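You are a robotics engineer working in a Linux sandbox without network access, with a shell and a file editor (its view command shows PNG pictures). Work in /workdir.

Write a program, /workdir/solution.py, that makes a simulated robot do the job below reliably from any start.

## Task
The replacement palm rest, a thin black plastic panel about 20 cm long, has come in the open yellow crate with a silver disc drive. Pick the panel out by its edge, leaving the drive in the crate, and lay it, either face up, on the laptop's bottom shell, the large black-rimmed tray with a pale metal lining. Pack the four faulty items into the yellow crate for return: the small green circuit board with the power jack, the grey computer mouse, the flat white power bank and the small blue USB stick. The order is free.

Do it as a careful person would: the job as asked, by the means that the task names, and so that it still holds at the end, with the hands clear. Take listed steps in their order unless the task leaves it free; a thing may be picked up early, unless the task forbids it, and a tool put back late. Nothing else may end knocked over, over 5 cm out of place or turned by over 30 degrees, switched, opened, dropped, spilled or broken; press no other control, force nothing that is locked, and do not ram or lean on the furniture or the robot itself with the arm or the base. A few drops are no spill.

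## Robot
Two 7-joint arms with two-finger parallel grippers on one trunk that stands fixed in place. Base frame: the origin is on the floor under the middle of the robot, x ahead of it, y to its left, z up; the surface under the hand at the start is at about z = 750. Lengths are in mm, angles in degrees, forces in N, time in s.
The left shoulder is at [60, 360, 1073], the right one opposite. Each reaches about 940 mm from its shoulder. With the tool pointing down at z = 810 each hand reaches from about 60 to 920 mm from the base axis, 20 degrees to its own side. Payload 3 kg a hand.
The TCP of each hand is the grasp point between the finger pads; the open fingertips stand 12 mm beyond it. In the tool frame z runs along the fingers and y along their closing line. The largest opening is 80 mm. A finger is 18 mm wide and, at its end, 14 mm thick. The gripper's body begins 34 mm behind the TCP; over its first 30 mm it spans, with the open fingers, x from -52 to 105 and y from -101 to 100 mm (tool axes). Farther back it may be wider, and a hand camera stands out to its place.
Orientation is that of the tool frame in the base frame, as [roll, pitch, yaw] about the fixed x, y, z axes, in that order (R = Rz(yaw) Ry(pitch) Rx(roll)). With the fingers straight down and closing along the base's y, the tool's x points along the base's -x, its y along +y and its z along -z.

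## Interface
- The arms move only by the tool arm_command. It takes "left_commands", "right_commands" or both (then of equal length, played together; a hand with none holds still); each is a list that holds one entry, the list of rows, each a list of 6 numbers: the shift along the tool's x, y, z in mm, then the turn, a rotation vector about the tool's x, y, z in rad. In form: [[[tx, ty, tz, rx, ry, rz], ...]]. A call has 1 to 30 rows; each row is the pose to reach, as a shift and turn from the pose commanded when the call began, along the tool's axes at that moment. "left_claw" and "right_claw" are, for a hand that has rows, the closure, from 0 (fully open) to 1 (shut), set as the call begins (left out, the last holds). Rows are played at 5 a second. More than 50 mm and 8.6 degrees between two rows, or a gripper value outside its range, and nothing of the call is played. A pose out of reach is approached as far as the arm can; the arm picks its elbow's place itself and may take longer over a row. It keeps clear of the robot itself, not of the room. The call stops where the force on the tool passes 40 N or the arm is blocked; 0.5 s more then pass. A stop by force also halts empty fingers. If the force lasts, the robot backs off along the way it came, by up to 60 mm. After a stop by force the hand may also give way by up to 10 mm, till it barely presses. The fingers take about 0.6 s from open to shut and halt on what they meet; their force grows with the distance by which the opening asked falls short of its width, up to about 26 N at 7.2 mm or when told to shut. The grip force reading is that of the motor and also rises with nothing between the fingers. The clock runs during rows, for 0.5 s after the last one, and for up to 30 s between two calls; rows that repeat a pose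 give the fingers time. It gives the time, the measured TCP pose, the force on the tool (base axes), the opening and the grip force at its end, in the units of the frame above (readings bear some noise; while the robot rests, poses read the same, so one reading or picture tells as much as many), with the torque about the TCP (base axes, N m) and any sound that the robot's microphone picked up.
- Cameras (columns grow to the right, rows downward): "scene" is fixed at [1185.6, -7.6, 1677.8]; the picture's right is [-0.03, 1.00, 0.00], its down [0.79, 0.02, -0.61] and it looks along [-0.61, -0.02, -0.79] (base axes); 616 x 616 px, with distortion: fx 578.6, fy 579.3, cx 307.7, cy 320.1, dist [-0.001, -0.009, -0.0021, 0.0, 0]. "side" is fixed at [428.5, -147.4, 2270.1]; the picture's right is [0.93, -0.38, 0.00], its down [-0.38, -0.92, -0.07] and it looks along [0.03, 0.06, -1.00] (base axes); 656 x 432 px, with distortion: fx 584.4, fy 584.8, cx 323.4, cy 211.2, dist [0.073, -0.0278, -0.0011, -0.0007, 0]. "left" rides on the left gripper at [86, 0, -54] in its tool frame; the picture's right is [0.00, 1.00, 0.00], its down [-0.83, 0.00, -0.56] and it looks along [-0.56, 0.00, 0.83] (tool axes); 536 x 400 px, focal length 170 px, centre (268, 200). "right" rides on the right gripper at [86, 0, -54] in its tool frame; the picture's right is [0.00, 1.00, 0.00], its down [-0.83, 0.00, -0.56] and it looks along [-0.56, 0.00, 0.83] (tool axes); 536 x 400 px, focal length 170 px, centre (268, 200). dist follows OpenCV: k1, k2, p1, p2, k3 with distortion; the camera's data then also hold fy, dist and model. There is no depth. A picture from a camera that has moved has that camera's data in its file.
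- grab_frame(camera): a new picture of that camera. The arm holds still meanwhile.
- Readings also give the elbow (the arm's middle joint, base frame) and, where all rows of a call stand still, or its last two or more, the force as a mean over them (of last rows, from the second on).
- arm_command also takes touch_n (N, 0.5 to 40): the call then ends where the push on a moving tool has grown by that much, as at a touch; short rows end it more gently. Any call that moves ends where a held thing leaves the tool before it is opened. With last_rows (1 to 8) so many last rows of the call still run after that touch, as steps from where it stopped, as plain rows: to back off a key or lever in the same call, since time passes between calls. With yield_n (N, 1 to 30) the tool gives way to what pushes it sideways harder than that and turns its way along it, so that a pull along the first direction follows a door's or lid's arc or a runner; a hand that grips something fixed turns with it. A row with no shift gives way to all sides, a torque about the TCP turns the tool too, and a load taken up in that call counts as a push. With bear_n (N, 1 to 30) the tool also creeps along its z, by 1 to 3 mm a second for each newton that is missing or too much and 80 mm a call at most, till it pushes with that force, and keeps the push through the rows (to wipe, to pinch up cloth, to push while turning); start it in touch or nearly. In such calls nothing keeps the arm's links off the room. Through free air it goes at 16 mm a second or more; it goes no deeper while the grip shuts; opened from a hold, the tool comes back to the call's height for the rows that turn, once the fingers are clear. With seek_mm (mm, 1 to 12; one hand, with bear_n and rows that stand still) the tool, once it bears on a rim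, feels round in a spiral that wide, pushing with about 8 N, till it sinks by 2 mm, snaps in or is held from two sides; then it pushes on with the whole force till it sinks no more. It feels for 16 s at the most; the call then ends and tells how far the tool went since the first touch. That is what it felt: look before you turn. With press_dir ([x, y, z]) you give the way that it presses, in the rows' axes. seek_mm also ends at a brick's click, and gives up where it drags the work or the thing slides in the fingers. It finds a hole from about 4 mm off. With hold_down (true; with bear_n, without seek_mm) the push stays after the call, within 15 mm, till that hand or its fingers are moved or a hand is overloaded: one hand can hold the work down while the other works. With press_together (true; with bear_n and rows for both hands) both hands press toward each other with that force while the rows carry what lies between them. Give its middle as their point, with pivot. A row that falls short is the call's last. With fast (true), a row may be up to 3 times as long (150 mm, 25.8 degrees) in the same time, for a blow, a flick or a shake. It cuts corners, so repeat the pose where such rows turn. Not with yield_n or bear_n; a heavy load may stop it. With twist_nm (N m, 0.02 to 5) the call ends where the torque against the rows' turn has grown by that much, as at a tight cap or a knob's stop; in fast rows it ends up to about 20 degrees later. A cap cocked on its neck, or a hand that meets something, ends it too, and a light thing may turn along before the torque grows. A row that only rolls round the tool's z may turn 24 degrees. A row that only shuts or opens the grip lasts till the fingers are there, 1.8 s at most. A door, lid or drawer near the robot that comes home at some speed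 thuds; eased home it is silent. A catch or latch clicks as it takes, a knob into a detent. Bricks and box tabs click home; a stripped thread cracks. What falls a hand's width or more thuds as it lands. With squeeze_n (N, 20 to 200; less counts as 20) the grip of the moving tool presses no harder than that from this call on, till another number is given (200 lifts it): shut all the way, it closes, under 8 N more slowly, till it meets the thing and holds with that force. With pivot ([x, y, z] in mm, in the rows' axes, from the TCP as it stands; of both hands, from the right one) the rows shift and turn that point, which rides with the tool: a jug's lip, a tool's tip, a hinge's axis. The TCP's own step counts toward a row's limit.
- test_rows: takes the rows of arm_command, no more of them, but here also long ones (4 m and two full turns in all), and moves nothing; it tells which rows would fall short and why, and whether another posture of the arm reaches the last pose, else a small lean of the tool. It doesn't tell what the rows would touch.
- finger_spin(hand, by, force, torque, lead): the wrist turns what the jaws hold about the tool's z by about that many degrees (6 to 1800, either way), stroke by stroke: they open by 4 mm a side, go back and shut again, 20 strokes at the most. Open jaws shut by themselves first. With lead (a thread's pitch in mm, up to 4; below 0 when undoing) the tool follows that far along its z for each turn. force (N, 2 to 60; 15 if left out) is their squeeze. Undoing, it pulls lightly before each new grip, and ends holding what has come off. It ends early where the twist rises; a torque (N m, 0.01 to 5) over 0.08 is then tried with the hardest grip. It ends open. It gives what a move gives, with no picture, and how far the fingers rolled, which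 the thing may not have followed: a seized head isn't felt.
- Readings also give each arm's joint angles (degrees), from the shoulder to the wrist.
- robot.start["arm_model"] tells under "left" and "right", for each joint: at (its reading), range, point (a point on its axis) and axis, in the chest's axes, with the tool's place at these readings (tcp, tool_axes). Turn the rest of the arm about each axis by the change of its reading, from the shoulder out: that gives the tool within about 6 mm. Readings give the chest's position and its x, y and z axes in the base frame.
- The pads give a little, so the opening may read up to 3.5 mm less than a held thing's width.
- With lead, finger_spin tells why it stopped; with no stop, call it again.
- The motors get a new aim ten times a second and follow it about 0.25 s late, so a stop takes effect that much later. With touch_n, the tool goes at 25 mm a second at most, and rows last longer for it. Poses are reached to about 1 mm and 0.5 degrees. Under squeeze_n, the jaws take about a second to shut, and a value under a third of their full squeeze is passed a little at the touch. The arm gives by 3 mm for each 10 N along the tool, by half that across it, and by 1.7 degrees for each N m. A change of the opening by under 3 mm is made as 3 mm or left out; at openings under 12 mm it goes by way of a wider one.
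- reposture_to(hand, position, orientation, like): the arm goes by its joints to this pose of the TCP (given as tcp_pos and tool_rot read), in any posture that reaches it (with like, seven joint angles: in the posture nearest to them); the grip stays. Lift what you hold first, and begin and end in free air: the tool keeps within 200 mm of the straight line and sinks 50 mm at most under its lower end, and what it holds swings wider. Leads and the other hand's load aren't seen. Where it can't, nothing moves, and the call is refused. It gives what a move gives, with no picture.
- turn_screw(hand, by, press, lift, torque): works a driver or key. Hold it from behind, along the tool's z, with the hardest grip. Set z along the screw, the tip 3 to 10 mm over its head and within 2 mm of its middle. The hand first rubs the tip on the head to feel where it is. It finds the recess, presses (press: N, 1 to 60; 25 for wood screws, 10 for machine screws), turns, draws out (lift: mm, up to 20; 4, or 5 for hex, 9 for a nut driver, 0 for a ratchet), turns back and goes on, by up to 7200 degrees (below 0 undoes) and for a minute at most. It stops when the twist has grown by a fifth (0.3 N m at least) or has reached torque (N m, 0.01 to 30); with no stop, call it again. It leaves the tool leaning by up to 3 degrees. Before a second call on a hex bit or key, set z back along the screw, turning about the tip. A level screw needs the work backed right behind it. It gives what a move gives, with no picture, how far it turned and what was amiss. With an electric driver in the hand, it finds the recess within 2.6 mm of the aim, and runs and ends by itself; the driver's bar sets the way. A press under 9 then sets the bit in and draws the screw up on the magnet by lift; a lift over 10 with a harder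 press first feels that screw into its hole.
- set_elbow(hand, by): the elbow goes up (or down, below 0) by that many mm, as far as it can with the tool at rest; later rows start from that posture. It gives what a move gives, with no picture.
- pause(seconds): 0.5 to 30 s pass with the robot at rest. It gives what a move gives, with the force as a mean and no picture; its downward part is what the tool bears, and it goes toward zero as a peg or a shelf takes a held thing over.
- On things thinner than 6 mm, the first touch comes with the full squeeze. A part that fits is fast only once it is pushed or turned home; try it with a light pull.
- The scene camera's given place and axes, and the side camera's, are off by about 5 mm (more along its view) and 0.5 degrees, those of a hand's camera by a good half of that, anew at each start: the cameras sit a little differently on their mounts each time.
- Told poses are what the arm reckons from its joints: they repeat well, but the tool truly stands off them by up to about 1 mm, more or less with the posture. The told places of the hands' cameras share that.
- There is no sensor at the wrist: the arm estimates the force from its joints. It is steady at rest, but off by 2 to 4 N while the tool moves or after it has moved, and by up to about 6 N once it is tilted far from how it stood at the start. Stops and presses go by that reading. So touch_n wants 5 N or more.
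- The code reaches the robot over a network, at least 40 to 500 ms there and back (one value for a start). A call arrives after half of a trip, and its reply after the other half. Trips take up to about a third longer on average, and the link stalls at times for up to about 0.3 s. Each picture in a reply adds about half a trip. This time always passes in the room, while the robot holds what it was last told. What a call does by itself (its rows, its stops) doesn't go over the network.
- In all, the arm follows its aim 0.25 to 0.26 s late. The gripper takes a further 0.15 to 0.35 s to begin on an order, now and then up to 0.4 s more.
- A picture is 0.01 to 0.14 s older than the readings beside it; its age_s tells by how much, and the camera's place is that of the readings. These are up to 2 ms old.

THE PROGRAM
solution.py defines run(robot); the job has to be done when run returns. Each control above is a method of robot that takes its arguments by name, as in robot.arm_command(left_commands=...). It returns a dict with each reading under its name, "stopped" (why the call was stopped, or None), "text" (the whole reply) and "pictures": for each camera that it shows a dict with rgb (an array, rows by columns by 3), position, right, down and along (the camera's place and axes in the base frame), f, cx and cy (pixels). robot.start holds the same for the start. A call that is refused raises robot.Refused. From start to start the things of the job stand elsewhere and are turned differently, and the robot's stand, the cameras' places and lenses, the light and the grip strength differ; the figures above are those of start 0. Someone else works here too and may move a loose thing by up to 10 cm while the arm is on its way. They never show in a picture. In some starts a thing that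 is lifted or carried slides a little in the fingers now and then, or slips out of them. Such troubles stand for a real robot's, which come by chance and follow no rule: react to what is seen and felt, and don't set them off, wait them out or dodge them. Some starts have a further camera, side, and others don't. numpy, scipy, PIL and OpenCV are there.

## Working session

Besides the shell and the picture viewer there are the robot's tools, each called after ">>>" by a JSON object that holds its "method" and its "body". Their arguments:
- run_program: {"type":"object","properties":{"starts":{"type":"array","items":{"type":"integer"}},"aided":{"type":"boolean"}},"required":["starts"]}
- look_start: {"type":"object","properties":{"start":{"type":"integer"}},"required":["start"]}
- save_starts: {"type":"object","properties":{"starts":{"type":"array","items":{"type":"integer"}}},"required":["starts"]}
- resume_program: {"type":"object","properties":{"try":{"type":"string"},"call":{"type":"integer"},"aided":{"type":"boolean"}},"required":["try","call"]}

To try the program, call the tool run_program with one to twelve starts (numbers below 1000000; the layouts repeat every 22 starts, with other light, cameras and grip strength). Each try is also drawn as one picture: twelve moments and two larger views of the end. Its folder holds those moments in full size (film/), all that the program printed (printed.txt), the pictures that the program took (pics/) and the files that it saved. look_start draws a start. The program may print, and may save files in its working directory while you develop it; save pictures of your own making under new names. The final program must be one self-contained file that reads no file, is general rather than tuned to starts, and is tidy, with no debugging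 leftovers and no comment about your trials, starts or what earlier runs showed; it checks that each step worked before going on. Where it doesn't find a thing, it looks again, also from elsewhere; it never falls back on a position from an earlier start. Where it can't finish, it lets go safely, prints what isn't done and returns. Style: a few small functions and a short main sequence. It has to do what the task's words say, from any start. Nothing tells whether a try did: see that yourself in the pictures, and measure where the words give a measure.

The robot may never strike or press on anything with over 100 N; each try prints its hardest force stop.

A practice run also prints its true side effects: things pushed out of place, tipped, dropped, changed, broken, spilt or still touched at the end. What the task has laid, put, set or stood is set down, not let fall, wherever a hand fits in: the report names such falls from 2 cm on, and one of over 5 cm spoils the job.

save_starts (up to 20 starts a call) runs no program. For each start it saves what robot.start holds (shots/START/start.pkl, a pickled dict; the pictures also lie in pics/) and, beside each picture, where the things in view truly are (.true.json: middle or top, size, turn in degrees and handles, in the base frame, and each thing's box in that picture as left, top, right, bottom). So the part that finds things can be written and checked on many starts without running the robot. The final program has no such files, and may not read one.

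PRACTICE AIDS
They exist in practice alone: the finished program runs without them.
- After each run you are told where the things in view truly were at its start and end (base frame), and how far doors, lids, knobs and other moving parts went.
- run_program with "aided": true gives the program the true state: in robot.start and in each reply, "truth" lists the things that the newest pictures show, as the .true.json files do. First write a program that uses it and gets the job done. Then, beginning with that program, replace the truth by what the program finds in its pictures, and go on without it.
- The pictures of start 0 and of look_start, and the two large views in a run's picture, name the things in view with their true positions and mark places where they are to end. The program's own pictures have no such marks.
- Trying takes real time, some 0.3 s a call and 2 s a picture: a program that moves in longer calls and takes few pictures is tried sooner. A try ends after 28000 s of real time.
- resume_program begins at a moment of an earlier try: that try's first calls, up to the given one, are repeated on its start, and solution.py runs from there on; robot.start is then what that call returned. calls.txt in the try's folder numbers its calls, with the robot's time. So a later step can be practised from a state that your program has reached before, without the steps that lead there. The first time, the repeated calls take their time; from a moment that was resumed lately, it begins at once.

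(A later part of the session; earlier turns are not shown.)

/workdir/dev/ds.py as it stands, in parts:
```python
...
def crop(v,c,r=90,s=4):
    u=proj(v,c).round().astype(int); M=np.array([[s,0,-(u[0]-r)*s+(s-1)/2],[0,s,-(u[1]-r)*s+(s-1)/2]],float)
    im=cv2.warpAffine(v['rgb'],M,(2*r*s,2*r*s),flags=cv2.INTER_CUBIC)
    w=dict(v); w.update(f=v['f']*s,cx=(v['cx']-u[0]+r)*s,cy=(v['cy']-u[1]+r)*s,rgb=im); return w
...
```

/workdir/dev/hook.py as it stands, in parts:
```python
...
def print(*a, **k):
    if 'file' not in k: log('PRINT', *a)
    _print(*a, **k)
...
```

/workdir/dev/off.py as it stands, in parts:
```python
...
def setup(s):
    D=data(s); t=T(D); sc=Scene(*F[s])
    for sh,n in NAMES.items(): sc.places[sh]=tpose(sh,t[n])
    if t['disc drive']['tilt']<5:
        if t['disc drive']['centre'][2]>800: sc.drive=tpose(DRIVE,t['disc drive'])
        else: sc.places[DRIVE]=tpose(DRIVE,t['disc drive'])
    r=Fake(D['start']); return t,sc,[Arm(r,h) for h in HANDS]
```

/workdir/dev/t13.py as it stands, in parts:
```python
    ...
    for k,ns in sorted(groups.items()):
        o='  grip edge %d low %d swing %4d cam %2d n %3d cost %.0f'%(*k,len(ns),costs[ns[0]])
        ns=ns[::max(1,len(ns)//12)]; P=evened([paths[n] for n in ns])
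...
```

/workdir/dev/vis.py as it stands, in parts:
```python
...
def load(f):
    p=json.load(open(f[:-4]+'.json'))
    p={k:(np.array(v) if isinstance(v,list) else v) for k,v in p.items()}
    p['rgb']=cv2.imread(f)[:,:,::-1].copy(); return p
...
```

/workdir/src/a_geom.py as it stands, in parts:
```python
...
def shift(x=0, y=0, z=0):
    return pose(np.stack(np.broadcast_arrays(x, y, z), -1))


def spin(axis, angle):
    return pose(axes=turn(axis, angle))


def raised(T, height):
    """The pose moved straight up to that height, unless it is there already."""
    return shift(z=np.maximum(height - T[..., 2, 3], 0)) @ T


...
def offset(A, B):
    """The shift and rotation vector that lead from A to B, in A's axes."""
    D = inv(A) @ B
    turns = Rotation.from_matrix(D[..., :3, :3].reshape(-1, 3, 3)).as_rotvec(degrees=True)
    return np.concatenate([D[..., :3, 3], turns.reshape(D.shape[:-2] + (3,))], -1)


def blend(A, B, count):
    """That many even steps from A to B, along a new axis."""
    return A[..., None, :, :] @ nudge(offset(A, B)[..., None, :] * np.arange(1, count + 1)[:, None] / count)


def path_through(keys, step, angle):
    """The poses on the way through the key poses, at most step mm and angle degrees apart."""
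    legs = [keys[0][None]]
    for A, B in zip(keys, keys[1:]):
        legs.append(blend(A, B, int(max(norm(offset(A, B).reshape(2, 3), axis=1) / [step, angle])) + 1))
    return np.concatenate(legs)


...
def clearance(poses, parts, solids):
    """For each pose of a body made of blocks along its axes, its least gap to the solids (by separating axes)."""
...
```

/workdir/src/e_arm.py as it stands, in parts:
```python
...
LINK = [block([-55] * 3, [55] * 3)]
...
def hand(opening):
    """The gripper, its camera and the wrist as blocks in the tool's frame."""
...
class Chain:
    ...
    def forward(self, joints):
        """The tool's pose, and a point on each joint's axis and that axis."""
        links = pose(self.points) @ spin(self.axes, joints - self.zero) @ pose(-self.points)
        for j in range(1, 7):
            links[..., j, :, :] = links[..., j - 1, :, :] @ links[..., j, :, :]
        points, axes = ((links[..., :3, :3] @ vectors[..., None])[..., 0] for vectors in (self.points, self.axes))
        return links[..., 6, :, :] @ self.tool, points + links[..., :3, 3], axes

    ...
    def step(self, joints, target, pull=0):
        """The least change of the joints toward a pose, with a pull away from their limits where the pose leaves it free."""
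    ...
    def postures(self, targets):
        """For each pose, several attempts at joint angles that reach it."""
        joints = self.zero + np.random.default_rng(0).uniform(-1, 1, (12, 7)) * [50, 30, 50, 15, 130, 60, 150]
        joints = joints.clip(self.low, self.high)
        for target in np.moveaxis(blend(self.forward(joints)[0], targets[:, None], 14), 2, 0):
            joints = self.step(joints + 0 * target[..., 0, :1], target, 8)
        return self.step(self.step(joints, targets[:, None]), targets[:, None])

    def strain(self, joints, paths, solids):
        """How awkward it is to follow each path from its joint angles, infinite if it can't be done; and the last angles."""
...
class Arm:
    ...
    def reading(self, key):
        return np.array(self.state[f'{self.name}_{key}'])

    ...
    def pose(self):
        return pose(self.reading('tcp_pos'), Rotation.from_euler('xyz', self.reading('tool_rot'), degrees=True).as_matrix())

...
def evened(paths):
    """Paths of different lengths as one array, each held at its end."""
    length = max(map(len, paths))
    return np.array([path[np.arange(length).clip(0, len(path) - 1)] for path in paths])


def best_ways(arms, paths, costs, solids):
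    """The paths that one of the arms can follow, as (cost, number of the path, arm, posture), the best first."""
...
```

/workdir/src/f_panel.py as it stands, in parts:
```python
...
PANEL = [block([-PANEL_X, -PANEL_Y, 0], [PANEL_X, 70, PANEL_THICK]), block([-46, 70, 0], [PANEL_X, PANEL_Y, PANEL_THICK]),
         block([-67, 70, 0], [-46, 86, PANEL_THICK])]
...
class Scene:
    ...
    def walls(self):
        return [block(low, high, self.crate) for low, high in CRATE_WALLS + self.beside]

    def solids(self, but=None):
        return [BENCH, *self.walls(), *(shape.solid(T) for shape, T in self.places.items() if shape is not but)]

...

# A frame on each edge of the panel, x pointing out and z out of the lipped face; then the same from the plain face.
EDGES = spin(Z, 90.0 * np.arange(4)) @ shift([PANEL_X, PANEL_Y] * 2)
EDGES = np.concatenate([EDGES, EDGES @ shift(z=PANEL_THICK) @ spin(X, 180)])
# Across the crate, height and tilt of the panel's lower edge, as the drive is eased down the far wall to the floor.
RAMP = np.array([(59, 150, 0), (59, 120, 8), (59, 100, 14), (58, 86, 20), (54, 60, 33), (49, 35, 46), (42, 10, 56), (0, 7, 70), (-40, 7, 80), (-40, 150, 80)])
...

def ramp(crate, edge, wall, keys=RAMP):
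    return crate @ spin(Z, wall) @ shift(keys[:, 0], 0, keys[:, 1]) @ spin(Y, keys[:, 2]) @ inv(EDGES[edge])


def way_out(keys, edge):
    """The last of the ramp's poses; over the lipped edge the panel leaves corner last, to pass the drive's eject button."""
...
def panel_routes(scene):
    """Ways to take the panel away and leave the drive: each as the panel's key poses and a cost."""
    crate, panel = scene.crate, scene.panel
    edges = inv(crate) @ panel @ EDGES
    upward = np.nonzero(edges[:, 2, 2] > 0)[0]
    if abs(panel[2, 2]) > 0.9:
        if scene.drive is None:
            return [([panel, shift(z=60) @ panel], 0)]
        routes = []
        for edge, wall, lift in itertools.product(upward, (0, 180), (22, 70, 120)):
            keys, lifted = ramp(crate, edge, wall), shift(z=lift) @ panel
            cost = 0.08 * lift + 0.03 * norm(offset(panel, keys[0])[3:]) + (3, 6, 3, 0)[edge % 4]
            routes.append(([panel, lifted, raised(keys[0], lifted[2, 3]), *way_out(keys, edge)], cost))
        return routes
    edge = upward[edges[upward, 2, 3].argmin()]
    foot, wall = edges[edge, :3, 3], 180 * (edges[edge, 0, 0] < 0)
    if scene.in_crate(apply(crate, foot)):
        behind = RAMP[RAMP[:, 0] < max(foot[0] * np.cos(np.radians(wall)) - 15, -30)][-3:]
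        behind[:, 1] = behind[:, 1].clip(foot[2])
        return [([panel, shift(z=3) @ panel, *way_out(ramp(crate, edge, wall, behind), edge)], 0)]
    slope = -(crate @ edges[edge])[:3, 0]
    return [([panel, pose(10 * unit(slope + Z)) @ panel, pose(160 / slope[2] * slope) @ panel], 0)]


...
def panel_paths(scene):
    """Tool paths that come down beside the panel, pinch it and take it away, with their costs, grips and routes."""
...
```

```bash
cd /workdir; cat dev/mont.py; python3 - <<'E'
from PIL import Image
ims=[Image.open('runs/024_start48/pics/'+n) for n in ('027_right.png','038_left.png','108_left.png','112_right.png')]
import glob
print(sorted(glob.glob('runs/024_start48/pics/*.png')))
W=Image.new('RGB',(536*2*2//2*1,800))
W=Image.new('RGB',(1600,1200))
for i,im in enumerate(ims):
    W.paste(im.crop((134,60,402,260)).resize((800,600),Image.LANCZOS),(800*(i%2),600*(i//2)))
W.save('v/a.png')
E
```

```text
import sys,cv2,numpy as np,glob
# usage: mont.py out cols scale files...
out,cols,sc=sys.argv[1],int(sys.argv[2]),float(sys.argv[3])
ims=[]
for f in sys.argv[4:]:
    im=cv2.imread(f); im=cv2.resize(im,None,fx=sc,fy=sc,interpolation=cv2.INTER_CUBIC if sc>1 else cv2.INTER_AREA)
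    cv2.putText(im,f.split('/')[-1][:-4],(4,14),0,0.5,(0,0,255),1); ims.append(im)
H=max(i.shape[0] for i in ims);W=max(i.shape[1] for i in ims)
ims=[cv2.copyMakeBorder(i,0,H-i.shape[0],0,W-i.shape[1],0) for i in ims]
while len(ims)%cols: ims.append(ims[0]*0)
cv2.imwrite('/workdir/v/'+out+'.png',np.vstack([np.hstack(ims[i:i+cols]) for i in range(0,len(ims),cols)]))
['runs/024_start48/pics/000_left.png', 'runs/024_start48/pics/000_right.png', 'runs/024_start48/pics/000_scene.png', 'runs/024_start48/pics/000_side.png', 'runs/024_start48/pics/006_left.png', 'runs/024_start48/pics/009_left.png', 'runs/024_start48/pics/012_left.png', 'runs/024_start48/pics/018_right.png', 'runs/024_start48/pics/020_right.png', 'runs/024_start48/pics/024_right.png', 'runs/024_start48/pics/027_right.png', 'runs/024_start48/pics/030_right.png', 'runs/024_start48/pics/033_right.png', 'runs/024_start48/pics/038_left.png', 'runs/024_start48/pics/042_left.png', 'runs/024_start48/pics/045_left.png', 'runs/024_start48/pics/075_left.png', 'runs/024_start48/pics/080_right.png', 'runs/024_start48/pics/085_left.png', 'runs/024_start48/pics/090_right.png', 'runs/024_start48/pics/092_right.png', 'runs/024_start48/pics/097_left.png', 'runs/024_start48/pics/102_right.png', 'runs/024_start48/pics/108_left.png', 'runs/024_start48/pics/112_right.png', 'runs/024_start48/pics/117_left.png', 'runs/024_start48/pics/119_left.png', 'runs/024_start48/pics/124_right.png', 'runs/024_start48/pics/128_right.png', 'runs/024_start48/pics/131_right.png', 'runs/024_start48/pics/133_right.png', 'runs/024_start48/pics/138_left.png', 'runs/024_start48/pics/141_left.png', 'runs/024_start48/pics/143_left.png', 'runs/024_start48/pics/146_left.png', 'runs/024_start48/pics/152_right.png', 'runs/024_start48/pics/177_left.png', 'runs/024_start48/pics/181_right.png',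 'runs/024_start48/pics/184_right.png', 'runs/024_start48/pics/187_right.png', 'runs/024_start48/pics/189_right.png']
```

```bash
cd /workdir; python3 - <<'E'
from PIL import Image
import numpy as np
names=['024_start48/pics/027_right.png','024_start48/pics/030_right.png','024_start48/pics/033_right.png','024_start48/pics/042_left.png']
W=Image.new('RGB',(1600,1200))
for i,n in enumerate(names):
    im=Image.open('runs/'+n).convert('RGB'); a=np.asarray(im)/255.; im=Image.fromarray(np.uint8(255*a**0.55))
    W.paste(im.crop((134,100,402,300)).resize((800,600),Image.LANCZOS),(800*(i%2),600*(i//2)))
W.save('v/a.png')
E
cat runs/024_start48/pics/000_scene.true.json 2>/dev/null | head -5; python3 - <<'E'
import json
for t in json.load(open('/workdir/shots/4/pics/000_scene.true.json')) if True else []:
    if isinstance(t,dict) and ('drive' in t['name'] or 'palm' in t['name']): print(t)
E
```

```text
(no output)
```

View /workdir/v/a.png

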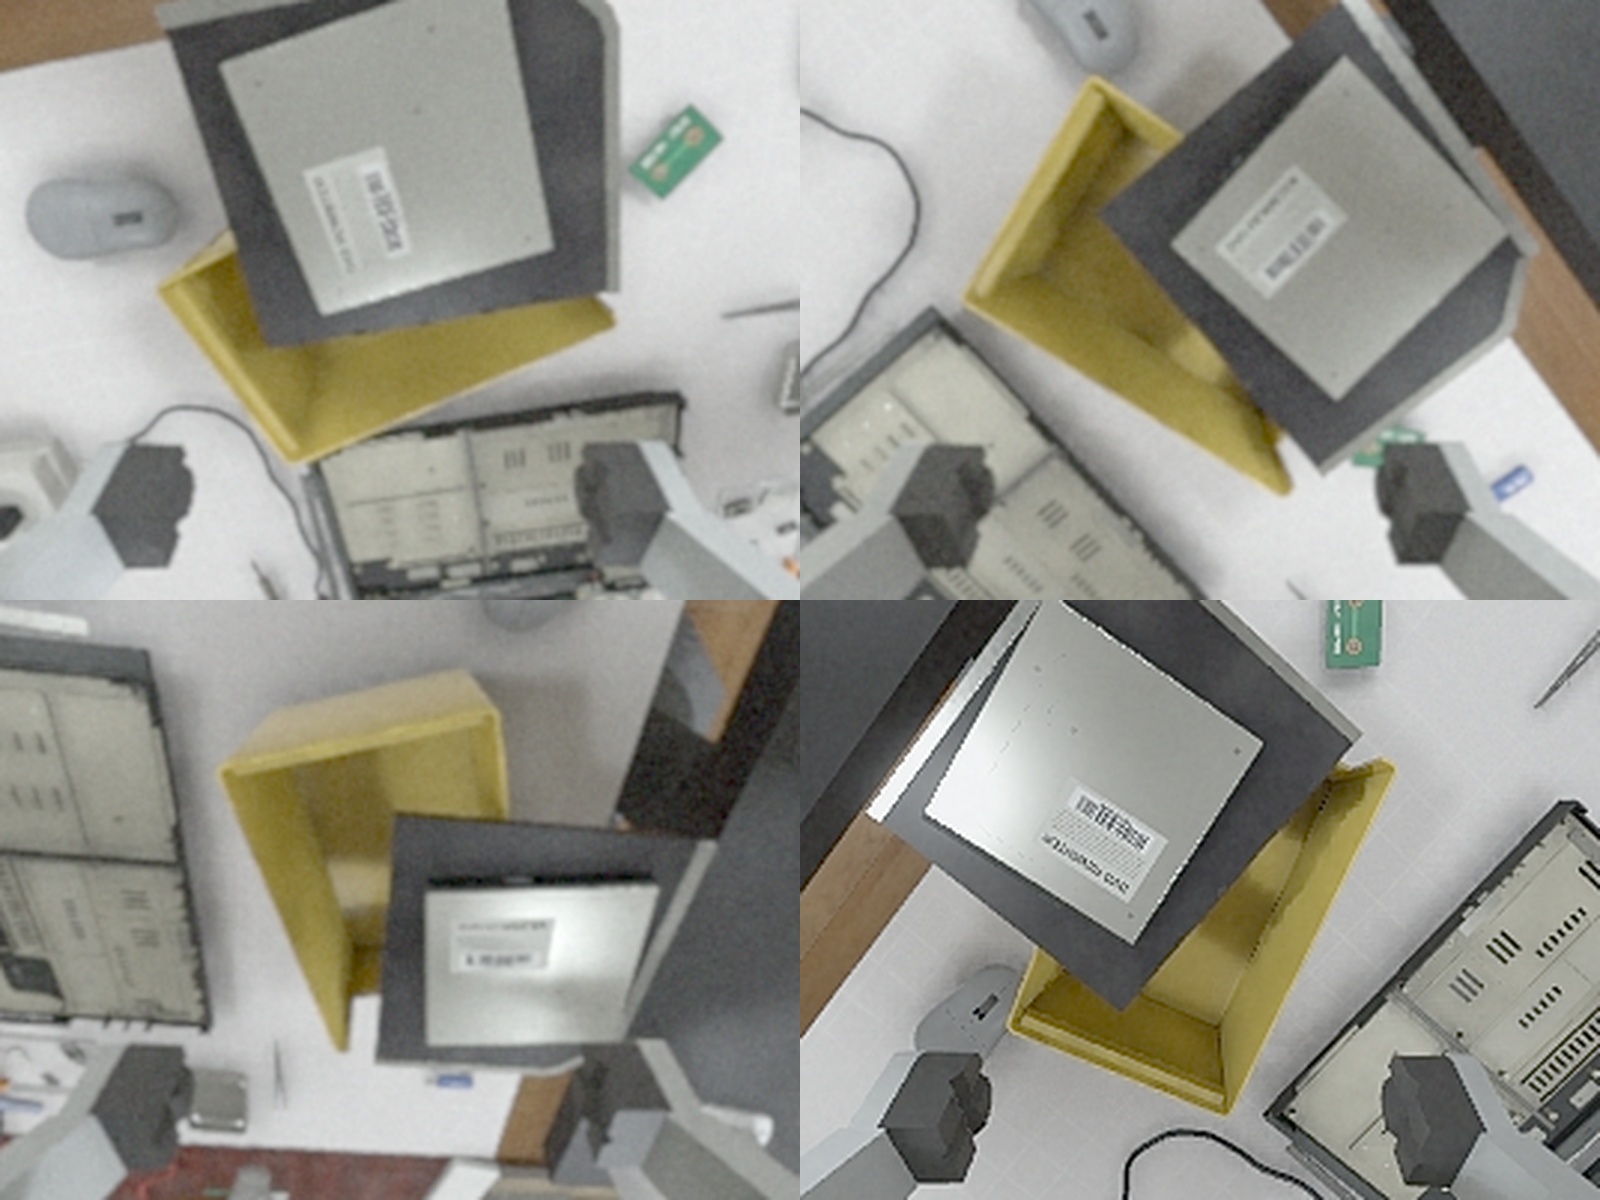

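```bash
cd /workdir; cat dev/rv.py dev/env.py dev/off.py dev/t12.py; cat dev/expA.py | head -30; cat runs/024_start51/calls.txt | sed -n '50,90p'
```

```text
from env import *
import json,re
def rview(run,name,mount=None):
    j=json.load(open(f'/workdir/runs/{run}/pics/{name}.json')); j['rgb']=cv2.imread(f'/workdir/runs/{run}/pics/{name}.png')[:,:,::-1].copy()
    if mount is None:
        L=[l for l in open(f'/workdir/runs/{run}/log.txt') if 'camera_mount' in l]
        mount=np.array(re.findall(r'-?\d+\.\d*',L[int('right' in name)].split('camera_mount')[1]),float)
    v=View(j,mount); v.raw=j['rgb']; v.name=run+'/'+name; return v
import sys,time,pickle,glob
from ds import data,T,sheet,boxsegs
import os
for f in sorted(glob.glob('/workdir/src/*.py')): exec(compile(open(f).read(),f,'exec'))
np.set_printoptions(precision=2,suppress=True,linewidth=200)
HANDS=("left","right"); inverse=inv
def views(D):
    m={h:camera_mount([v for v in D['views'] if v['hand']==h][:4]) for h in HANDS}
    V=[]
    for v in D['views']:
        w=View(v,m[v['hand']]); w.tag=v['tag']; w.hand=v['hand']; w.raw=v['rgb']; V.append(w)
    return V
def draw(v,items,c,r=100,s=3):
    u=v.project(np.asarray(c,float)).round(); M=np.array([[s,0,-(u[0]-r)*s],[0,s,-(u[1]-r)*s]],float)
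    im=cv2.warpAffine(np.clip(v.rgb*210,0,255).astype(np.uint8),M,(2*r*s,2*r*s),flags=cv2.INTER_CUBIC)
    for pts,col in items:
        p=(v.project(pts)-u+r)*s; h=cv2.convexHull(p.astype(np.float32))
        cv2.polylines(im,[(h*16).astype(np.int32)],True,col,1,cv2.LINE_AA,4)
    return im
def shellT(t): return pose([*t['laptop bottom shell']['centre'][:2],785],turn(Z,90))
from env import *
F=pickle.load(open('/workdir/dev/fits.pkl','rb'))
NAMES={STICK:'usb stick',BOARD:'power jack board',BANK:'power bank',MOUSE:'computer mouse',SHELL:'laptop bottom shell'}
def tpose(sh,o): return shift(*o['centre'][:2],o['foot_top_z'][0] if sh is DRIVE else 750)@spin(Z,o['yaw']+(90. if sh in(BANK,MOUSE) else 0.))
class Fake:
    def __init__(s,start): s.start=start
def setup(s):
    D=data(s); t=T(D); sc=Scene(*F[s])
    for sh,n in NAMES.items(): sc.places[sh]=tpose(sh,t[n])
    if t['disc drive']['tilt']<5:
        if t['disc drive']['centre'][2]>800: sc.drive=tpose(DRIVE,t['disc drive'])
        else: sc.places[DRIVE]=tpose(DRIVE,t['disc drive'])
    r=Fake(D['start']); return t,sc,[Arm(r,h) for h in HANDS]
from off import *
for s in (map(int,sys.argv[1:]) if sys.argv[1:] else range(44,66)):
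    t,sc,arms=setup(s); t0=time.time(); paths,costs,plans=panel_paths(sc); t1=time.time()
    W=best_ways(arms,paths,costs,sc.solids())
    o='%2d n%3d best %.1f ways %3d t %.1f %.1f'%(s%22,len(paths),min(costs,default=-1),len(W),t1-t0,time.time()-t1)
    if W:
        c,n,arm,q=W[0]; g,keys,room=plans[n]; e=(keys[-1]@EDGES[:4])[:,2,3].argmin()
        plug=np.array(t['soldering iron plug']['centre']); pl=[block(plug-[30,30,60],plug+[30,30,65])]
        o+=' | %.1f/%.1f %s edge %d lift %d room %.0f grip %s %s cam %d plug %.0f q %s'%(c,costs[n],arm.name,e,keys[1][2,3]-keys[0][2,3],room,g[:2,3].round(),g[:2,2].round(1),np.sign(g[2,1]),clearance(paths[n],hand(32),pl).min(),None if q is None else q.round())
    print(o,flush=True)

def _run(robot):
    arms, scene = [Arm(robot, 'left'), Arm(robot, 'right')], Scene()
    arms[0].other, arms[1].other = arms[::-1]
    survey(arms, scene)
    def tidy():
        for arm in arms:
            with contextlib.suppress(Setback): arm.let_go()
    if False:
        for shape in ITEMS:
            for k in range(2):
                arms[0].doubt = arms[1].doubt = 12 * k
                try:
                    lie = locate(arms, scene, shape, scene.crate); before = scene.places[lie][:2, 3]
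                    drag(arms, scene, lie); log('DRAGGED', shape.name, before, '->', scene.places[lie][:2, 3], _tr(_N[shape.name]))
                except Setback as e: log('SETBACK', e); tidy()
    else:
        for h, pitch, roll in ((55, 0, 0), (145, 0, 0), (145, 0, 0), (55, 15, 0), (145, 15, 0), (100, 0, 40), (100, 0, -50), (145, 30, 0), (70, 0, 60)):
            try:
                lie = locate(arms, scene, MOUSE, scene.crate, 1)
                if not lie:
                    log('NOT FOUND'); c = _tr('computer mouse')[0]
                    for az, el in ((0, 76), (-30, 60), (30, 85)): look(arms[int(c[1] < 0)], [*c[:2], 750], 300, el, az)
                    break
                arm, path = pick(arms[1:], scene, lie); log('LIE', lie.width, arm.width)
                T = raised(arm.pose, 950); up = shift(470 - T[0, 3], -390 - T[1, 3]) @ T @ spin(Y, pitch) @ spin(X, roll)
                low = shift(z=arm.pose[2, 3] + h - 950) @ up
                arm.follow([T, up, low]); before = _tr('computer mouse')
                arm.grip(80); arm.grip(80); log('DROPPED', h, pitch, roll, before, _tr('computer mouse'))
                scene.places[lie] = shift(*_tr('computer mouse')[0][:2], 750); arm.let_go()
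50 107.0 s arm_command
51 108.6 s arm_command
52 111.2 s arm_command
53 113.2 s arm_command
54 116.7 s arm_command
55 118.3 s arm_command
56 119.2 s arm_command
57 121.2 s arm_command
58 121.4 s grab_frame
59 124.2 s arm_command
60 129.0 s arm_command
61 132.8 s arm_command
62 133.0 s grab_frame
63 135.8 s arm_command
64 137.5 s arm_command
65 138.7 s arm_command
66 139.8 s arm_command
67 142.2 s arm_command
68 144.2 s arm_command
69 146.1 s arm_command
70 148.7 s arm_command
71 151.4 s arm_command
72 155.5 s arm_command
73 160.7 s arm_command
74 160.8 s grab_frame
75 164.5 s arm_command
76 166.1 s arm_command
77 168.6 s arm_command
78 171.0 s arm_command
79 172.9 s arm_command
80 175.0 s arm_command
81 177.7 s arm_command
82 179.0 s arm_command
83 181.4 s arm_command
84 181.5 s grab_frame
85 184.4 s arm_command
86 186.1 s arm_command
87 188.2 s arm_command
88 189.2 s arm_command
89 191.8 s arm_command
90 193.7 s arm_command
```

```bash
cd /workdir; cp -r src /tmp/src_024; cd dev; python3 t12.py > /tmp/t12_before.txt; cd ..; python3 - <<'E'
p='src/f_panel.py'; s=open(p).read()
s=s.replace("for edge, wall, lift in itertools.product(upward, (0, 180), (22, 70, 120)):","for edge, wall, lift in itertools.product(upward[upward > 0], (0, 180), (22, 70, 120)):")
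s=s.replace("# A frame on each edge of the panel, x pointing out and z out of the lipped face; then the same from the plain face.\n","# A frame on each edge of the panel, x pointing out and z out of the lipped face; then the same from the plain face.\n# Along the first stands a row of clips, which the drive can't slide over.\n")
open(p,'w').write(s)
E
cd dev; python3 t12.py > /tmp/t12_after.txt; cut -c1-150 /tmp/t12_before.txt; echo; diff <(cut -d'|' -f2 /tmp/t12_before.txt) <(cut -d'|' -f2 /tmp/t12_after.txt) | cut -c1-150
```

```text
 0 n912 best 10.8 ways   8 t 2.3 0.5 | 24.4/14.6 right edge 1 lift 22 room 11 grip [ 45. -90.] [-0.3  0.9] cam 1 plug 26 q None
 1 n142 best 0.0 ways  16 t 0.3 0.2 | 8.7/2.9 right edge 1 lift 9 room 11 grip [ -0. -90.] [-0.3  0.9] cam 1 plug 50 q None
 2 n1258 best 2.6 ways  91 t 2.5 1.5 | 17.1/8.7 left edge 3 lift 22 room 14 grip [30. 90.] [-0.5 -0.9] cam -1 plug 50 q None
 3 n1919 best 4.3 ways  23 t 3.0 7.2 | 26.1/17.4 right edge 0 lift 22 room 5 grip [-78.  60.] [ 1. -0.] cam -1 plug 50 q None
 4 n1174 best 8.8 ways  15 t 2.5 11.3 | 39.7/19.5 left edge 0 lift 22 room 4 grip [-78.  60.] [1.  0.2] cam 1 plug 50 q [ 74. -15.  20. 149. -77.  96.
 5 n1838 best 7.2 ways  23 t 2.6 1.6 | 21.1/12.6 left edge 2 lift 22 room 9 grip [78. 75.] [-1.  0.] cam -1 plug 50 q None
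 6 n1077 best 9.9 ways   9 t 2.2 0.2 | 17.4/11.3 right edge 1 lift 22 room 11 grip [ 30. -90.] [-0.2  1. ] cam 1 plug 50 q None
 7 n1836 best 7.5 ways  44 t 2.3 1.4 | 18.4/11.6 right edge 2 lift 22 room 8 grip [78. 75.] [-1.  0.] cam 1 plug 50 q None
 8 n1963 best 4.0 ways  29 t 2.8 1.0 | 17.8/6.9 left edge 3 lift 22 room 12 grip [15. 90.] [-0.3 -0.9] cam -1 plug 50 q None
 9 n1689 best 8.0 ways   9 t 2.6 7.2 | 25.9/16.8 left edge 2 lift 22 room 7 grip [78. 45.] [-0.9 -0.5] cam -1 plug 50 q None
10 n390 best 0.0 ways  29 t 0.3 0.2 | 1.2/0.0 left edge 2 lift 9 room 25 grip [78.  0.] [-1.  0.] cam -1 plug 50 q None
11 n254 best 0.0 ways  37 t 0.2 0.2 | 1.9/0.0 right edge 3 lift 3 room 31 grip [ 0. 90.] [-0. -1.] cam -1 plug 50 q None
12 n294 best 0.0 ways  42 t 0.2 0.2 | 1.5/0.0 right edge 3 lift 3 room 42 grip [ 0. 90.] [-0. -1.] cam -1 plug 50 q None
13 n1493 best 10.4 ways   9 t 2.2 0.2 | 17.6/13.3 right edge 1 lift 22 room 11 grip [ 30. -90.] [-0.3  0.9] cam 1 plug 43 q None
14 n746 best 2.8 ways  21 t 1.9 1.4 | 17.7/8.8 left edge 3 lift 22 room 15 grip [30. 90.] [-0.5 -0.9] cam -1 plug 50 q None
15 n284 best 0.9 ways  32 t 0.3 0.2 | 2.5/0.9 left edge 2 lift 9 room 9 grip [78.  0.] [-1.  0.] cam -1 plug 50 q None
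16 n178 best 0.0 ways  30 t 0.2 0.2 | 1.4/0.0 left edge 2 lift 9 room 10 grip [78.  0.] [-1.  0.] cam -1 plug 50 q None
17 n1196 best 15.8 ways  13 t 2.2 3.3 | 32.6/25.6 right edge 2 lift 70 room 7 grip [ 78. -90.] [-0.8  0.6] cam 1 plug 50 q None
18 n602 best 17.8 ways   8 t 1.7 5.2 | 44.1/25.4 right edge 1 lift 22 room 4 grip [-75. -90.] [-0.3  0.9] cam 1 plug 50 q None
19 n300 best 0.0 ways  27 t 0.3 0.2 | 1.5/0.0 right edge 2 lift 9 room 18 grip [78.  0.] [-1.  0.] cam 1 plug 50 q None
20 n1616 best 8.0 ways   5 t 2.4 6.6 | 23.8/16.7 left edge 2 lift 22 room 7 grip [78. 75.] [-0.9 -0.3] cam -1 plug 50 q None
21 n1667 best 1.8 ways  33 t 2.6 0.3 | 9.2/3.3 right edge 3 lift 22 room 22 grip [ 0. 90.] [ 0.2 -1. ] cam -1 plug 50 q None

4,5c4,5
<  26.1/17.4 right edge 0 lift 22 room 5 grip [-78.  60.] [ 1. -0.] cam -1 plug 50 q None
<  39.7/19.5 left edge 0 lift 22 room 4 grip [-78.  60.] [1.  0.2] cam 1 plug 50 q [ 74. -15.  20. 149. -77.  96.  46.]
---
>  31.0/23.8 left edge 2 lift 22 room 5 grip [78. 90.] [-0.6 -0.8] cam -1 plug 50 q None
>  4 n988 best 8.8 ways   0 t 2.0 10.7
```

```bash
cd /workdir/dev; cat > t15.py <<'E'
from off import *
s=int(sys.argv[1]); t,sc,arms=setup(s); paths,costs,plans=panel_paths(sc)
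print(sc.crate[:3,3], sc.panel[:3,3])
import collections
G=collections.defaultdict(list)
for n,(g,keys,room) in enumerate(plans):
    e=(keys[-1]@EDGES[:4])[:,2,3].argmin(); w=np.sign((inv(sc.crate)@keys[4]@EDGES[e])[0,0])
    ge=np.argmin([abs((inv(E)@g)[0,3]) for E in EDGES[:4]])
    G[(int(e),int(w),int(ge))].append(n)
def why(ch,joints,paths,solids):
    track=[]
    for target in paths.swapaxes(0,1):
        joints=ch.step(ch.step(joints,target),target); track.append(joints)
    track=np.stack(track,1); tools,points,_=ch.forward(track)
    m=np.minimum(track-ch.low-[0,0,0,15,0,42,0],ch.high-track)
    err=abs(tools-paths)[...,:3,:].max((1,2,3))
    elbow,wrist=points[:,::2,3],points[:,::2,4]
    links=pose(np.stack([wrist,0.75*wrist+0.25*elbow,0.5*(wrist+elbow),elbow],-2))
    room=np.stack([clearance(links,LINK,solids+ch.robot).min((1,2)),clearance(links[:,:,0],LINK,[ch.pedestal]).min(1),clearance(tools[:,::2],hand(80),ch.robot+[ch.pedestal]).min(1)],1)
    return m,err,room,track
for k,ns in G.items():
    ns=sorted(ns,key=lambda n:costs[n]); sub=ns[::max(1,len(ns)//40)]
    for arm in arms:
        P=evened([paths[n] for n in sub]); q=arm.chain.postures(P[:,0]); ok=abs(arm.chain.forward(q)[0]-P[:,:1]).max((2,3))<1
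        idx=np.nonzero(ok)[0]
        if not len(idx): print(k,len(ns),arm.name,'no start'); continue
        m,err,room,track=why(arm.chain,q[ok],P[idx],sc.solids())
        score=np.minimum(m.min((1,2))-8,(room.min(1)-10)/3)-100*(err>1); b=score.argmax(); n=sub[idx[b]]
        print(k,len(ns),arm.name,'score %.1f'%score[b],'cost %.0f'%costs[n],'margin',m[b].min(0).round(),'err %.1f'%err[b],'room',room[b].round(),'grip',plans[n][0][:2,3].round(),plans[n][0][:2,2].round(1))
E
python3 t15.py 48
```

```text
[442.01 -76.86 750.  ] [360.97 -50.25 875.  ]
(1, 1, 2) 22 left score -118.2 cost 34 margin [ 78.  12.  39.  24. 128.  24.  20.] err 195.3 room [-31.  50. -44.] grip [-78. -90.] [ 1. -0.]
(1, 1, 2) 22 right score -106.5 cost 35 margin [106.  17.  63.   2.  75.   9. 119.] err 185.0 room [50. 50. 50.] grip [-75. -81.] [-0.2  1. ]
(1, 1, 3) 22 left score -119.0 cost 33 margin [ 91.  11. 118.   3.  65.   0.  48.] err 240.6 room [-47.  50.  24.] grip [-15. -90.] [0.3 0.9]
(1, 1, 3) 22 right score -105.8 cost 31 margin [114.  32. 134.   2.  79.  21.  81.] err 181.8 room [50. 50. 50.] grip [-75. -90.] [-0.2  1. ]
(1, -1, 2) 66 left score -41.6 cost 28 margin [81. 19. 43. 16. 40.  0. 53.] err 0.1 room [-115.   50.  -82.] grip [-78. -90.] [0.5 0.9]
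(1, -1, 2) 66 right score -108.0 cost 26 margin [102.   0.  45.   0.   0.  22.   0.] err 205.7 room [50. 15. 13.] grip [-75. -81.] [-0.2  1. ]
(1, -1, 3) 66 left score -22.4 cost 34 margin [95. 19. 49. 26. 37.  1. 52.] err 0.0 room [-57.  50. -45.] grip [-15. -90.] [0.5 0.9]
(1, -1, 3) 66 right score -108.0 cost 23 margin [102.   0.  43.   0.   0.  21.   0.] err 207.1 room [50. 14. 19.] grip [-75. -90.] [-0.2  1. ]
(3, 1, 1) 214 left score -5.8 cost 18 margin [ 96.  39. 135.   2.  11.  26. 120.] err 0.1 room [50. 40. 48.] grip [30. 90.] [ 0.5 -0.9]
(3, 1, 1) 214 right score -93.5 cost 16 margin [100.  27. 141.  14. 108.  17.  16.] err 91.5 room [50. 50. 50.] grip [15. 81.] [-0. -1.]
(3, 1, 2) 12 left score -108.0 cost 21 margin [118.  42. 118.   0.   0.  15.  22.] err 162.8 room [50. 15.  7.] grip [-68.  75.] [ 0.8 -0.6]
(3, 1, 2) 12 right score -110.8 cost 21 margin [ 62.  13. 100.  -1. 101.  18.   9.] err 86.2 room [ 10.  50. -22.] grip [-68.  75.] [ 0.8 -0.6]
(3, 1, 0) 6 left score -108.0 cost 21 margin [  0.   3.  41.   8.  76.  31. 119.] err 291.6 room [50. 50. 50.] grip [75. 81.] [-0. -1.]
(3, 1, 0) 6 right score -101.2 cost 21 margin [ 55.  21.  72.   7. 108.  17.  38.] err 135.2 room [50. 50. 50.] grip [75. 81.] [ 0.2 -1. ]
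(3, -1, 1) 544 left score -108.0 cost 9 margin [135.   0.  39.   0.   0.  22.   0.] err 246.6 room [50. 46. 13.] grip [ 0. 90.] [-0. -1.]
(3, -1, 1) 544 right score -8.0 cost 18 margin [ 65.  17. 118.   7.  40.   2.   0.] err 0.7 room [17. 50. 50.] grip [60. 81.] [-0. -1.]
(3, -1, 0) 18 left score -108.0 cost 16 margin [125.   0.  34.   0.   0.  15.  25.] err 215.3 room [50. 29. 14.] grip [75. 81.] [-0. -1.]
(3, -1, 0) 18 right score -5.1 cost 18 margin [96. 17. 41.  3. 16. 10. 47.] err 0.4 room [37. 50. 50.] grip [75. 81.] [ 0.2 -1. ]
(3, -1, 2) 18 left score -121.4 cost 26 margin [56.  8. 15.  0.  9. 10.  5.] err 26.4 room [-54.  50. -45.] grip [-68.  75.] [ 0.8 -0.6]
(3, -1, 2) 18 right score -110.8 cost 18 margin [60.  0. 82.  0.  0.  2. 21.] err 190.5 room [ 29.  19. -22.] grip [-68.  75.] [ 0.8 -0.6]
```

```bash
cd /workdir/dev; cat > t16.py <<'E'
from off import *
import collections
def panel_routes(scene):
    crate, panel = scene.crate, scene.panel
    edges = inv(crate) @ panel @ EDGES
    upward = np.nonzero(edges[:, 2, 2] > 0)[0]
    routes = []
    for edge, wall, lift, aside, skew in itertools.product(upward[upward > 0], (0, 180), (22, 70), (0,-15,15), (0,-12,12)):
        if aside and edge%2==0: continue
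        keys = ramp(crate @ shift(y=aside), edge, wall)
        fade = np.array([1, .8, .5, .2] + [0] * 6) * skew
        E = keys @ EDGES[edge]
        back = crate @ spin(Z, wall) @ shift(-1.5*abs(fade)) @ inv(crate @ spin(Z, wall))
        keys = back @ pose(E[:, :3, 3]) @ spin(Z, fade) @ pose(-E[:, :3, 3]) @ keys
        lifted = shift(z=lift) @ panel
        cost = 0.08 * lift + 0.03 * norm(offset(panel, keys[0])[3:]) + (3, 6, 3, 0)[edge % 4] + 0.1*abs(aside) + 0.2*abs(skew)
        routes.append(([panel, lifted, raised(keys[0], lifted[2, 3]), *way_out(keys, edge)], cost))
        INFO[id(routes[-1][0])]=(edge,wall,lift,aside,skew)
    return routes
import env; env.panel_routes=panel_routes
for s in map(int,sys.argv[1:]):
    INFO={}
    t,sc,arms=setup(s); t0=time.time(); paths,costs,plans=panel_paths(sc); t1=time.time()
    W=best_ways(arms,paths,costs,sc.solids())
    print('%2d n%3d best %.1f ways %3d t %.1f %.1f'%(s%22,len(paths),min(costs,default=-1),len(W),t1-t0,time.time()-t1))
    for c,n,arm,q in W[:6]:
        g,keys,room=plans[n]
        print('    %.1f/%.1f %s %s room %.0f grip %s %s cam %d q %s'%(c,costs[n],arm.name,INFO[id(keys)],room,g[:2,3].round(),g[:2,2].round(1),np.sign(g[2,1]),None if q is None else q.round()),flush=True)
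E
python3 t16.py 48 47 62 2>&1 | sed 's/np.int64//g'
```

```text
 4 n4812 best 8.8 ways  15 t 8.7 46.1
    41.7/14.5 left ((3), 0, 70, -15, 12) room 8 grip [ 0. 90.] [-0. -1.] cam -1 q None
    44.5/17.5 left ((3), 0, 70, -15, 12) room 12 grip [-45.  81.] [-0.2 -1. ] cam -1 q None
    44.5/20.9 left ((3), 0, 70, -15, 12) room 6 grip [30. 90.] [ 0.2 -1. ] cam -1 q None
    45.7/13.7 left ((3), 0, 70, -15, 12) room 12 grip [-15.  90.] [-0.2 -1. ] cam -1 q None
    46.1/15.9 left ((3), 0, 70, -15, 12) room 9 grip [-30.  90.] [-0.2 -1. ] cam -1 q None
    46.2/18.5 left ((3), 0, 70, -15, 12) room 6 grip [15. 90.] [-0. -1.] cam -1 q None
 3 n8349 best 4.3 ways 107 t 10.5 53.0
    30.5/15.3 left ((3), 0, 22, 15, -12) room 11 grip [78. 75.] [-0.9 -0.3] cam -1 q None
    30.7/16.1 left ((3), 0, 22, 0, -12) room 9 grip [78. 75.] [-0.9 -0.5] cam -1 q None
    31.4/14.5 left ((3), 0, 22, 15, 0) room 9 grip [78. 75.] [-0.9 -0.3] cam -1 q None
    31.6/21.2 left ((2), 180, 22, 0, 12) room 7 grip [78. 75.] [-0.9 -0.5] cam -1 q None
    31.7/16.7 left ((3), 0, 22, 15, -12) room 12 grip [78. 75.] [-0.9 -0.5] cam -1 q None
    32.1/14.7 left ((3), 0, 22, 0, 0) room 9 grip [78. 75.] [-0.9 -0.5] cam -1 q None
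18 n1668 best 17.8 ways  48 t 5.5 13.8
    44.0/26.9 right ((1), 0, 22, -15, 0) room 4 grip [-75. -90.] [-0.3  0.9] cam 1 q None
    44.1/25.4 right ((1), 0, 22, 0, 0) room 4 grip [-75. -90.] [-0.3  0.9] cam 1 q None
    45.1/29.0 right ((1), 0, 22, -15, 12) room 4 grip [-75. -90.] [-0.3  0.9] cam 1 q None
    45.3/27.5 right ((1), 0, 22, 0, 12) room 4 grip [-75. -90.] [-0.3  0.9] cam 1 q None
    48.4/29.0 right ((1), 0, 22, 15, 12) room 4 grip [-75. -90.] [-0.3  0.9] cam 1 q None
    49.4/32.8 right ((1), 0, 70, -15, 12) room 4 grip [-75. -90.] [-0.3  0.9] cam 1 q None
```

```bash
cd /workdir/dev; cat > t17.py <<'E'
from off import *
def route(scene, edge, wall, lift, aside, skew, first=0):
    crate, panel = scene.crate, scene.panel
    R=RAMP.copy().astype(float); R[0]=(59,150-first*2,first)
    keys = ramp(crate @ shift(y=aside), edge, wall, R)
    fade = np.array([1, .8, .5, .2] + [0] * 6) * skew
    E = keys @ EDGES[edge]
    back = crate @ spin(Z, wall) @ shift(-1.5*abs(fade)) @ inv(crate @ spin(Z, wall))
    keys = back @ pose(E[:, :3, 3]) @ spin(Z, fade) @ pose(-E[:, :3, 3]) @ keys
    lifted = shift(z=lift) @ panel
    return [([panel, lifted, raised(keys[0], lifted[2, 3]), *way_out(keys, edge)], 0)]
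import env
t,sc,arms=setup(48)
for args in [(3,0,70,-15,12),(3,0,70,-20,20),(3,0,70,-20,12),(3,0,120,-20,20),(3,0,22,-20,20),(3,180,70,20,-20),(3,180,70,20,20),(3,180,22,20,20),(3,180,22,20,-20)]:
    env.panel_routes=lambda sc: route(sc,*args)
    paths,costs,plans=panel_paths(sc)
    W=best_ways(arms,paths,costs,sc.solids()); print(args,len(paths),len(W))
    for c,n,arm,q in W[:2]:
        g,keys,room=plans[n]; ch=arm.chain
        if q is None:
            j=arm.reading('joint angles'); top=arm.lifted(paths[n][0,2,3]); q=ch.strain(j[None],np.concatenate([blend(arm.pose,top,8),blend(top,paths[n][0],24)])[None],[])[1][0]
        tr=[]
        for T in paths[n]: q=ch.step(ch.step(q,T),T); tr.append(q)
        tr=np.array(tr); m=np.minimum(tr-ch.low-[0,0,0,15,0,42,0],ch.high-tr)
        print('    %.1f/%.1f %s room %.0f grip %s %s cam %d'%(c,costs[n],arm.name,room,g[:2,3].round(),g[:2,2].round(1),np.sign(g[2,1])),'margin',m.min(0).round(),'at',m.argmin(0),'of',len(tr), tr[m.min(1).argmin()].round(),flush=True)
print(ch.low,ch.high)
E
python3 t17.py 2>&1 | sed 's/np.int64//g'
```

```text
(3, 0, 70, -15, 12) 132 11
    30.3/3.2 left room 8 grip [ 0. 90.] [-0. -1.] cam -1 margin [ 87.  31. 123.  10.  51.  48. 125.] at [45 25 45  2 11 23  8] of 46 [ 33. -20. -16. 164. 101.  76. -57.]
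    33.2/6.2 left room 12 grip [-45.  81.] [-0.2 -1. ] cam -1 margin [ 93.  33. 129.  10.  59.  42. 125.] at [45 25 45  2 11 23  8] of 46 [ 33. -20. -15. 164.  94.  81. -55.]
(3, 0, 70, -20, 20) 177 24
    21.7/0.0 left room 12 grip [ 0. 90.] [-0. -1.] cam -1 margin [ 88.  39. 124.  10.  51.  50. 125.] at [46 30 46  2 11 40  8] of 47 [ 33. -20. -16. 164. 101.  76. -57.]
    21.9/0.9 left room 12 grip [15. 90.] [-0. -1.] cam -1 margin [ 88.  36. 124.  13.  52.  51. 127.] at [46 30 46  2 11 40  8] of 47 [ 31. -17. -16. 161. 101.  77. -57.]
(3, 0, 70, -20, 12) 143 14
    26.7/0.4 left room 10 grip [ 0. 90.] [-0. -1.] cam -1 margin [ 87.  32. 123.  10.  51.  48. 125.] at [45 25 45  2 11 23  8] of 46 [ 33. -20. -16. 164. 101.  76. -57.]
    30.3/7.2 left room 7 grip [30. 90.] [ 0.2 -1. ] cam -1 margin [ 85.  36. 121.  10.  40.  43. 125.] at [45 25 45  2 11 39  8] of 46 [ 34. -21. -15. 164. 113.  69. -60.]
(3, 0, 120, -20, 20) 194 28
    21.8/0.0 left room 12 grip [ 0. 90.] [-0. -1.] cam -1 margin [ 88.  39. 123.  10.  51.  50. 125.] at [50 34 50  2 11 44  8] of 51 [ 33. -20. -16. 164. 101.  76. -57.]
    22.0/0.9 left room 12 grip [15. 90.] [-0. -1.] cam -1 margin [ 88.  36. 123.  13.  52.  52. 127.] at [50 34 50  2 11 44  8] of 51 [ 31. -17. -16. 161. 101.  77. -57.]
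(3, 0, 22, -20, 20) 94 7
    27.4/4.6 left room 9 grip [-30.  90.] [-0.2 -1. ] cam -1 margin [ 92.  37. 128.  12.  61.  48. 126.] at [43 27 43  2 11 21  8] of 44 [ 31. -18. -16. 162.  91.  83. -55.]
    28.7/7.1 left room 9 grip [-45.  81.] [-0.2 -1. ] cam -1 margin [ 93.  41. 129.  10.  59.  49. 125.] at [43 27 43  2 11 21  8] of 44 [ 33. -20. -15. 164.  94.  81. -55.]
(3, 180, 70, 20, -20) 194 0
(3, 180, 70, 20, 20) 194 0
(3, 180, 22, 20, 20) 141 0
(3, 180, 22, 20, -20) 194 0
[-164.  -99. -164.    6. -164.  -33. -209.] [164.  99. 164. 174. 164. 179. 119.]
```

```bash
cd /workdir; python3 - <<'E'
p='src/f_panel.py'; s=open(p).read()
s=s.replace('''def ramp(crate, edge, wall, keys=RAMP):
    return crate @ spin(Z, wall) @ shift(keys[:, 0], 0, keys[:, 1]) @ spin(Y, keys[:, 2]) @ inv(EDGES[edge])
''','''def ramp(crate, edge, wall, keys=RAMP, swing=0):
    """The panel's poses on the ramp; with a swing it starts out turned toward one end of the crate, to spare the arm's reach."""
    across, height, tilt = keys.T
    skew = np.interp(tilt, [0, 25], [swing, 0])
    foot = shift(across - 1.5 * abs(skew), -swing * (edge % 2), height) @ spin(Z, skew) @ spin(Y, tilt)
    return crate @ spin(Z, wall) @ foot @ inv(EDGES[edge])
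''')
s=s.replace('''        for edge, wall, lift in itertools.product(upward[upward > 0], (0, 180), (22, 70, 120)):
            keys, lifted = ramp(crate, edge, wall), shift(z=lift) @ panel
            cost = 0.08 * lift + 0.03 * norm(offset(panel, keys[0])[3:]) + (3, 6, 3, 0)[edge % 4]
            routes.append(([panel, lifted, raised(keys[0], lifted[2, 3]), *way_out(keys, edge)], cost))
''','''        for edge, wall, swing, lift in itertools.product(upward[upward > 0], (0, 180), (0, -18, 18), (22, 70, 120)):
            keys, lifted = way_out(ramp(crate, edge, wall, swing=swing), edge), shift(z=lift) @ panel
            cost = 0.08 * lift + 0.03 * norm(offset(panel, keys[0])[3:]) + (3, 6, 3, 0)[edge % 4] + 0.4 * abs(swing)
            if clearance(path_through(keys, 20, 6), PANEL, scene.walls()).min() > 2:
                routes.append(([panel, lifted, raised(keys[0], lifted[2, 3]), *keys], cost))
''')
open(p,'w').write(s)
E
cd dev; python3 - <<'E'
from off import *
t,sc,arms=setup(48)
for edge in (1,2,3):
  for wall in (0,180):
    print(edge,wall,[round(float(clearance(path_through(way_out(ramp(sc.crate,edge,wall,swing=sw),edge),20,6),PANEL,sc.walls()).min()),1) for sw in (0,-18,18)])
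E
```

```text
1 0 [2.8, -14.6, 1.5]
1 180 [7.1, 1.5, -9.2]
2 0 [7.1, -4.5, 1.1]
2 180 [7.1, 1.1, -4.5]
3 0 [7.1, -9.2, 1.5]
3 180 [7.1, 1.5, -9.2]
```

```bash
cd /workdir; sed -i 's/-swing \* (edge % 2), height) @/-swing * (edge % 2), height + 0.6 * abs(skew)) @/' src/f_panel.py; cd dev; python3 - <<'E'
from off import *
t,sc,arms=setup(48)
for edge in (1,2,3):
  for wall in (0,180):
    print(edge,wall,[round(float(clearance(path_through(way_out(ramp(sc.crate,edge,wall,swing=sw),edge),20,6),PANEL,sc.walls()).min()),1) for sw in (0,-18,18)])
E
sed -i "s/o+=' | %.1f\/%.1f %s edge %d/o+=' | sw %.0f'%abs(offset(keys[-3]@EDGES[e],keys[2]@EDGES[e])[1]); o+=' %.1f\/%.1f %s edge %d/" t12.py; (python3 t12.py 44 46 47 48 49 50 51 > /tmp/a.txt & python3 t12.py 52 53 57 58 61 62 64 65 > /tmp/b.txt; wait; cat /tmp/a.txt /tmp/b.txt | cut -c1-170)
```

```text
1 0 [2.8, -14.6, 4.5]
1 180 [7.1, 1.7, -6.9]
2 0 [7.1, -2.2, 5.2]
2 180 [7.1, 5.2, -2.2]
3 0 [7.1, -6.9, 5.6]
3 180 [7.1, 5.6, -6.9]
 0 n1126 best 10.8 ways   8 t 2.9 0.4 | sw 0 24.4/14.6 right edge 1 lift 22 room 11 grip [ 45. -90.] [-0.3  0.9] cam 1 plug 26 q None
 2 n2747 best 2.6 ways  91 t 4.2 1.5 | sw 0 17.1/8.7 left edge 3 lift 22 room 14 grip [30. 90.] [-0.5 -0.9] cam -1 plug 50 q None
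 3 n3093 best 4.3 ways  26 t 4.4 15.8 | sw 0 31.0/23.8 left edge 2 lift 22 room 5 grip [78. 90.] [-0.6 -0.8] cam -1 plug 50 q None
 4 n2066 best 8.8 ways  54 t 3.6 20.2 | sw 0 37.9/14.5 left edge 3 lift 70 room 12 grip [ 0. 90.] [-0. -1.] cam -1 plug 50 q None
 5 n3016 best 7.2 ways  23 t 3.9 1.7 | sw 0 21.1/12.6 left edge 2 lift 22 room 9 grip [78. 75.] [-1.  0.] cam -1 plug 50 q None
 6 n1355 best 9.9 ways   9 t 3.1 0.2 | sw 0 17.4/11.3 right edge 1 lift 22 room 11 grip [ 30. -90.] [-0.2  1. ] cam 1 plug 50 q None
 7 n3431 best 7.5 ways  44 t 4.0 1.5 | sw 0 18.4/11.6 right edge 2 lift 22 room 8 grip [78. 75.] [-1.  0.] cam 1 plug 50 q None
 8 n3514 best 4.0 ways  29 t 4.5 1.4 | sw 0 17.8/6.9 left edge 3 lift 22 room 12 grip [15. 90.] [-0.3 -0.9] cam -1 plug 50 q None
 9 n3830 best 8.0 ways  26 t 4.6 10.6 | sw 0 25.9/16.8 left edge 2 lift 22 room 7 grip [78. 45.] [-0.9 -0.5] cam -1 plug 50 q None
13 n2098 best 10.4 ways   9 t 3.1 0.2 | sw 0 17.6/13.3 right edge 1 lift 22 room 11 grip [ 30. -90.] [-0.3  0.9] cam 1 plug 43 q None
14 n1518 best 2.8 ways  21 t 3.0 1.8 | sw 0 17.7/8.8 left edge 3 lift 22 room 15 grip [30. 90.] [-0.5 -0.9] cam -1 plug 50 q None
17 n1601 best 16.2 ways  15 t 3.0 3.1 | sw 0 32.6/25.6 right edge 2 lift 70 room 7 grip [ 78. -90.] [-0.8  0.6] cam 1 plug 50 q None
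18 n601 best 17.8 ways  11 t 2.1 4.6 | sw 0 44.1/25.4 right edge 1 lift 22 room 4 grip [-75. -90.] [-0.3  0.9] cam 1 plug 50 q None
20 n3093 best 8.0 ways   5 t 4.3 7.3 | sw 0 23.8/16.7 left edge 2 lift 22 room 7 grip [78. 75.] [-0.9 -0.3] cam -1 plug 50 q None
21 n2929 best 1.8 ways  33 t 4.0 0.3 | sw 0 9.2/3.3 right edge 3 lift 22 room 22 grip [ 0. 90.] [ 0.2 -1. ] cam -1 plug 50 q None
```

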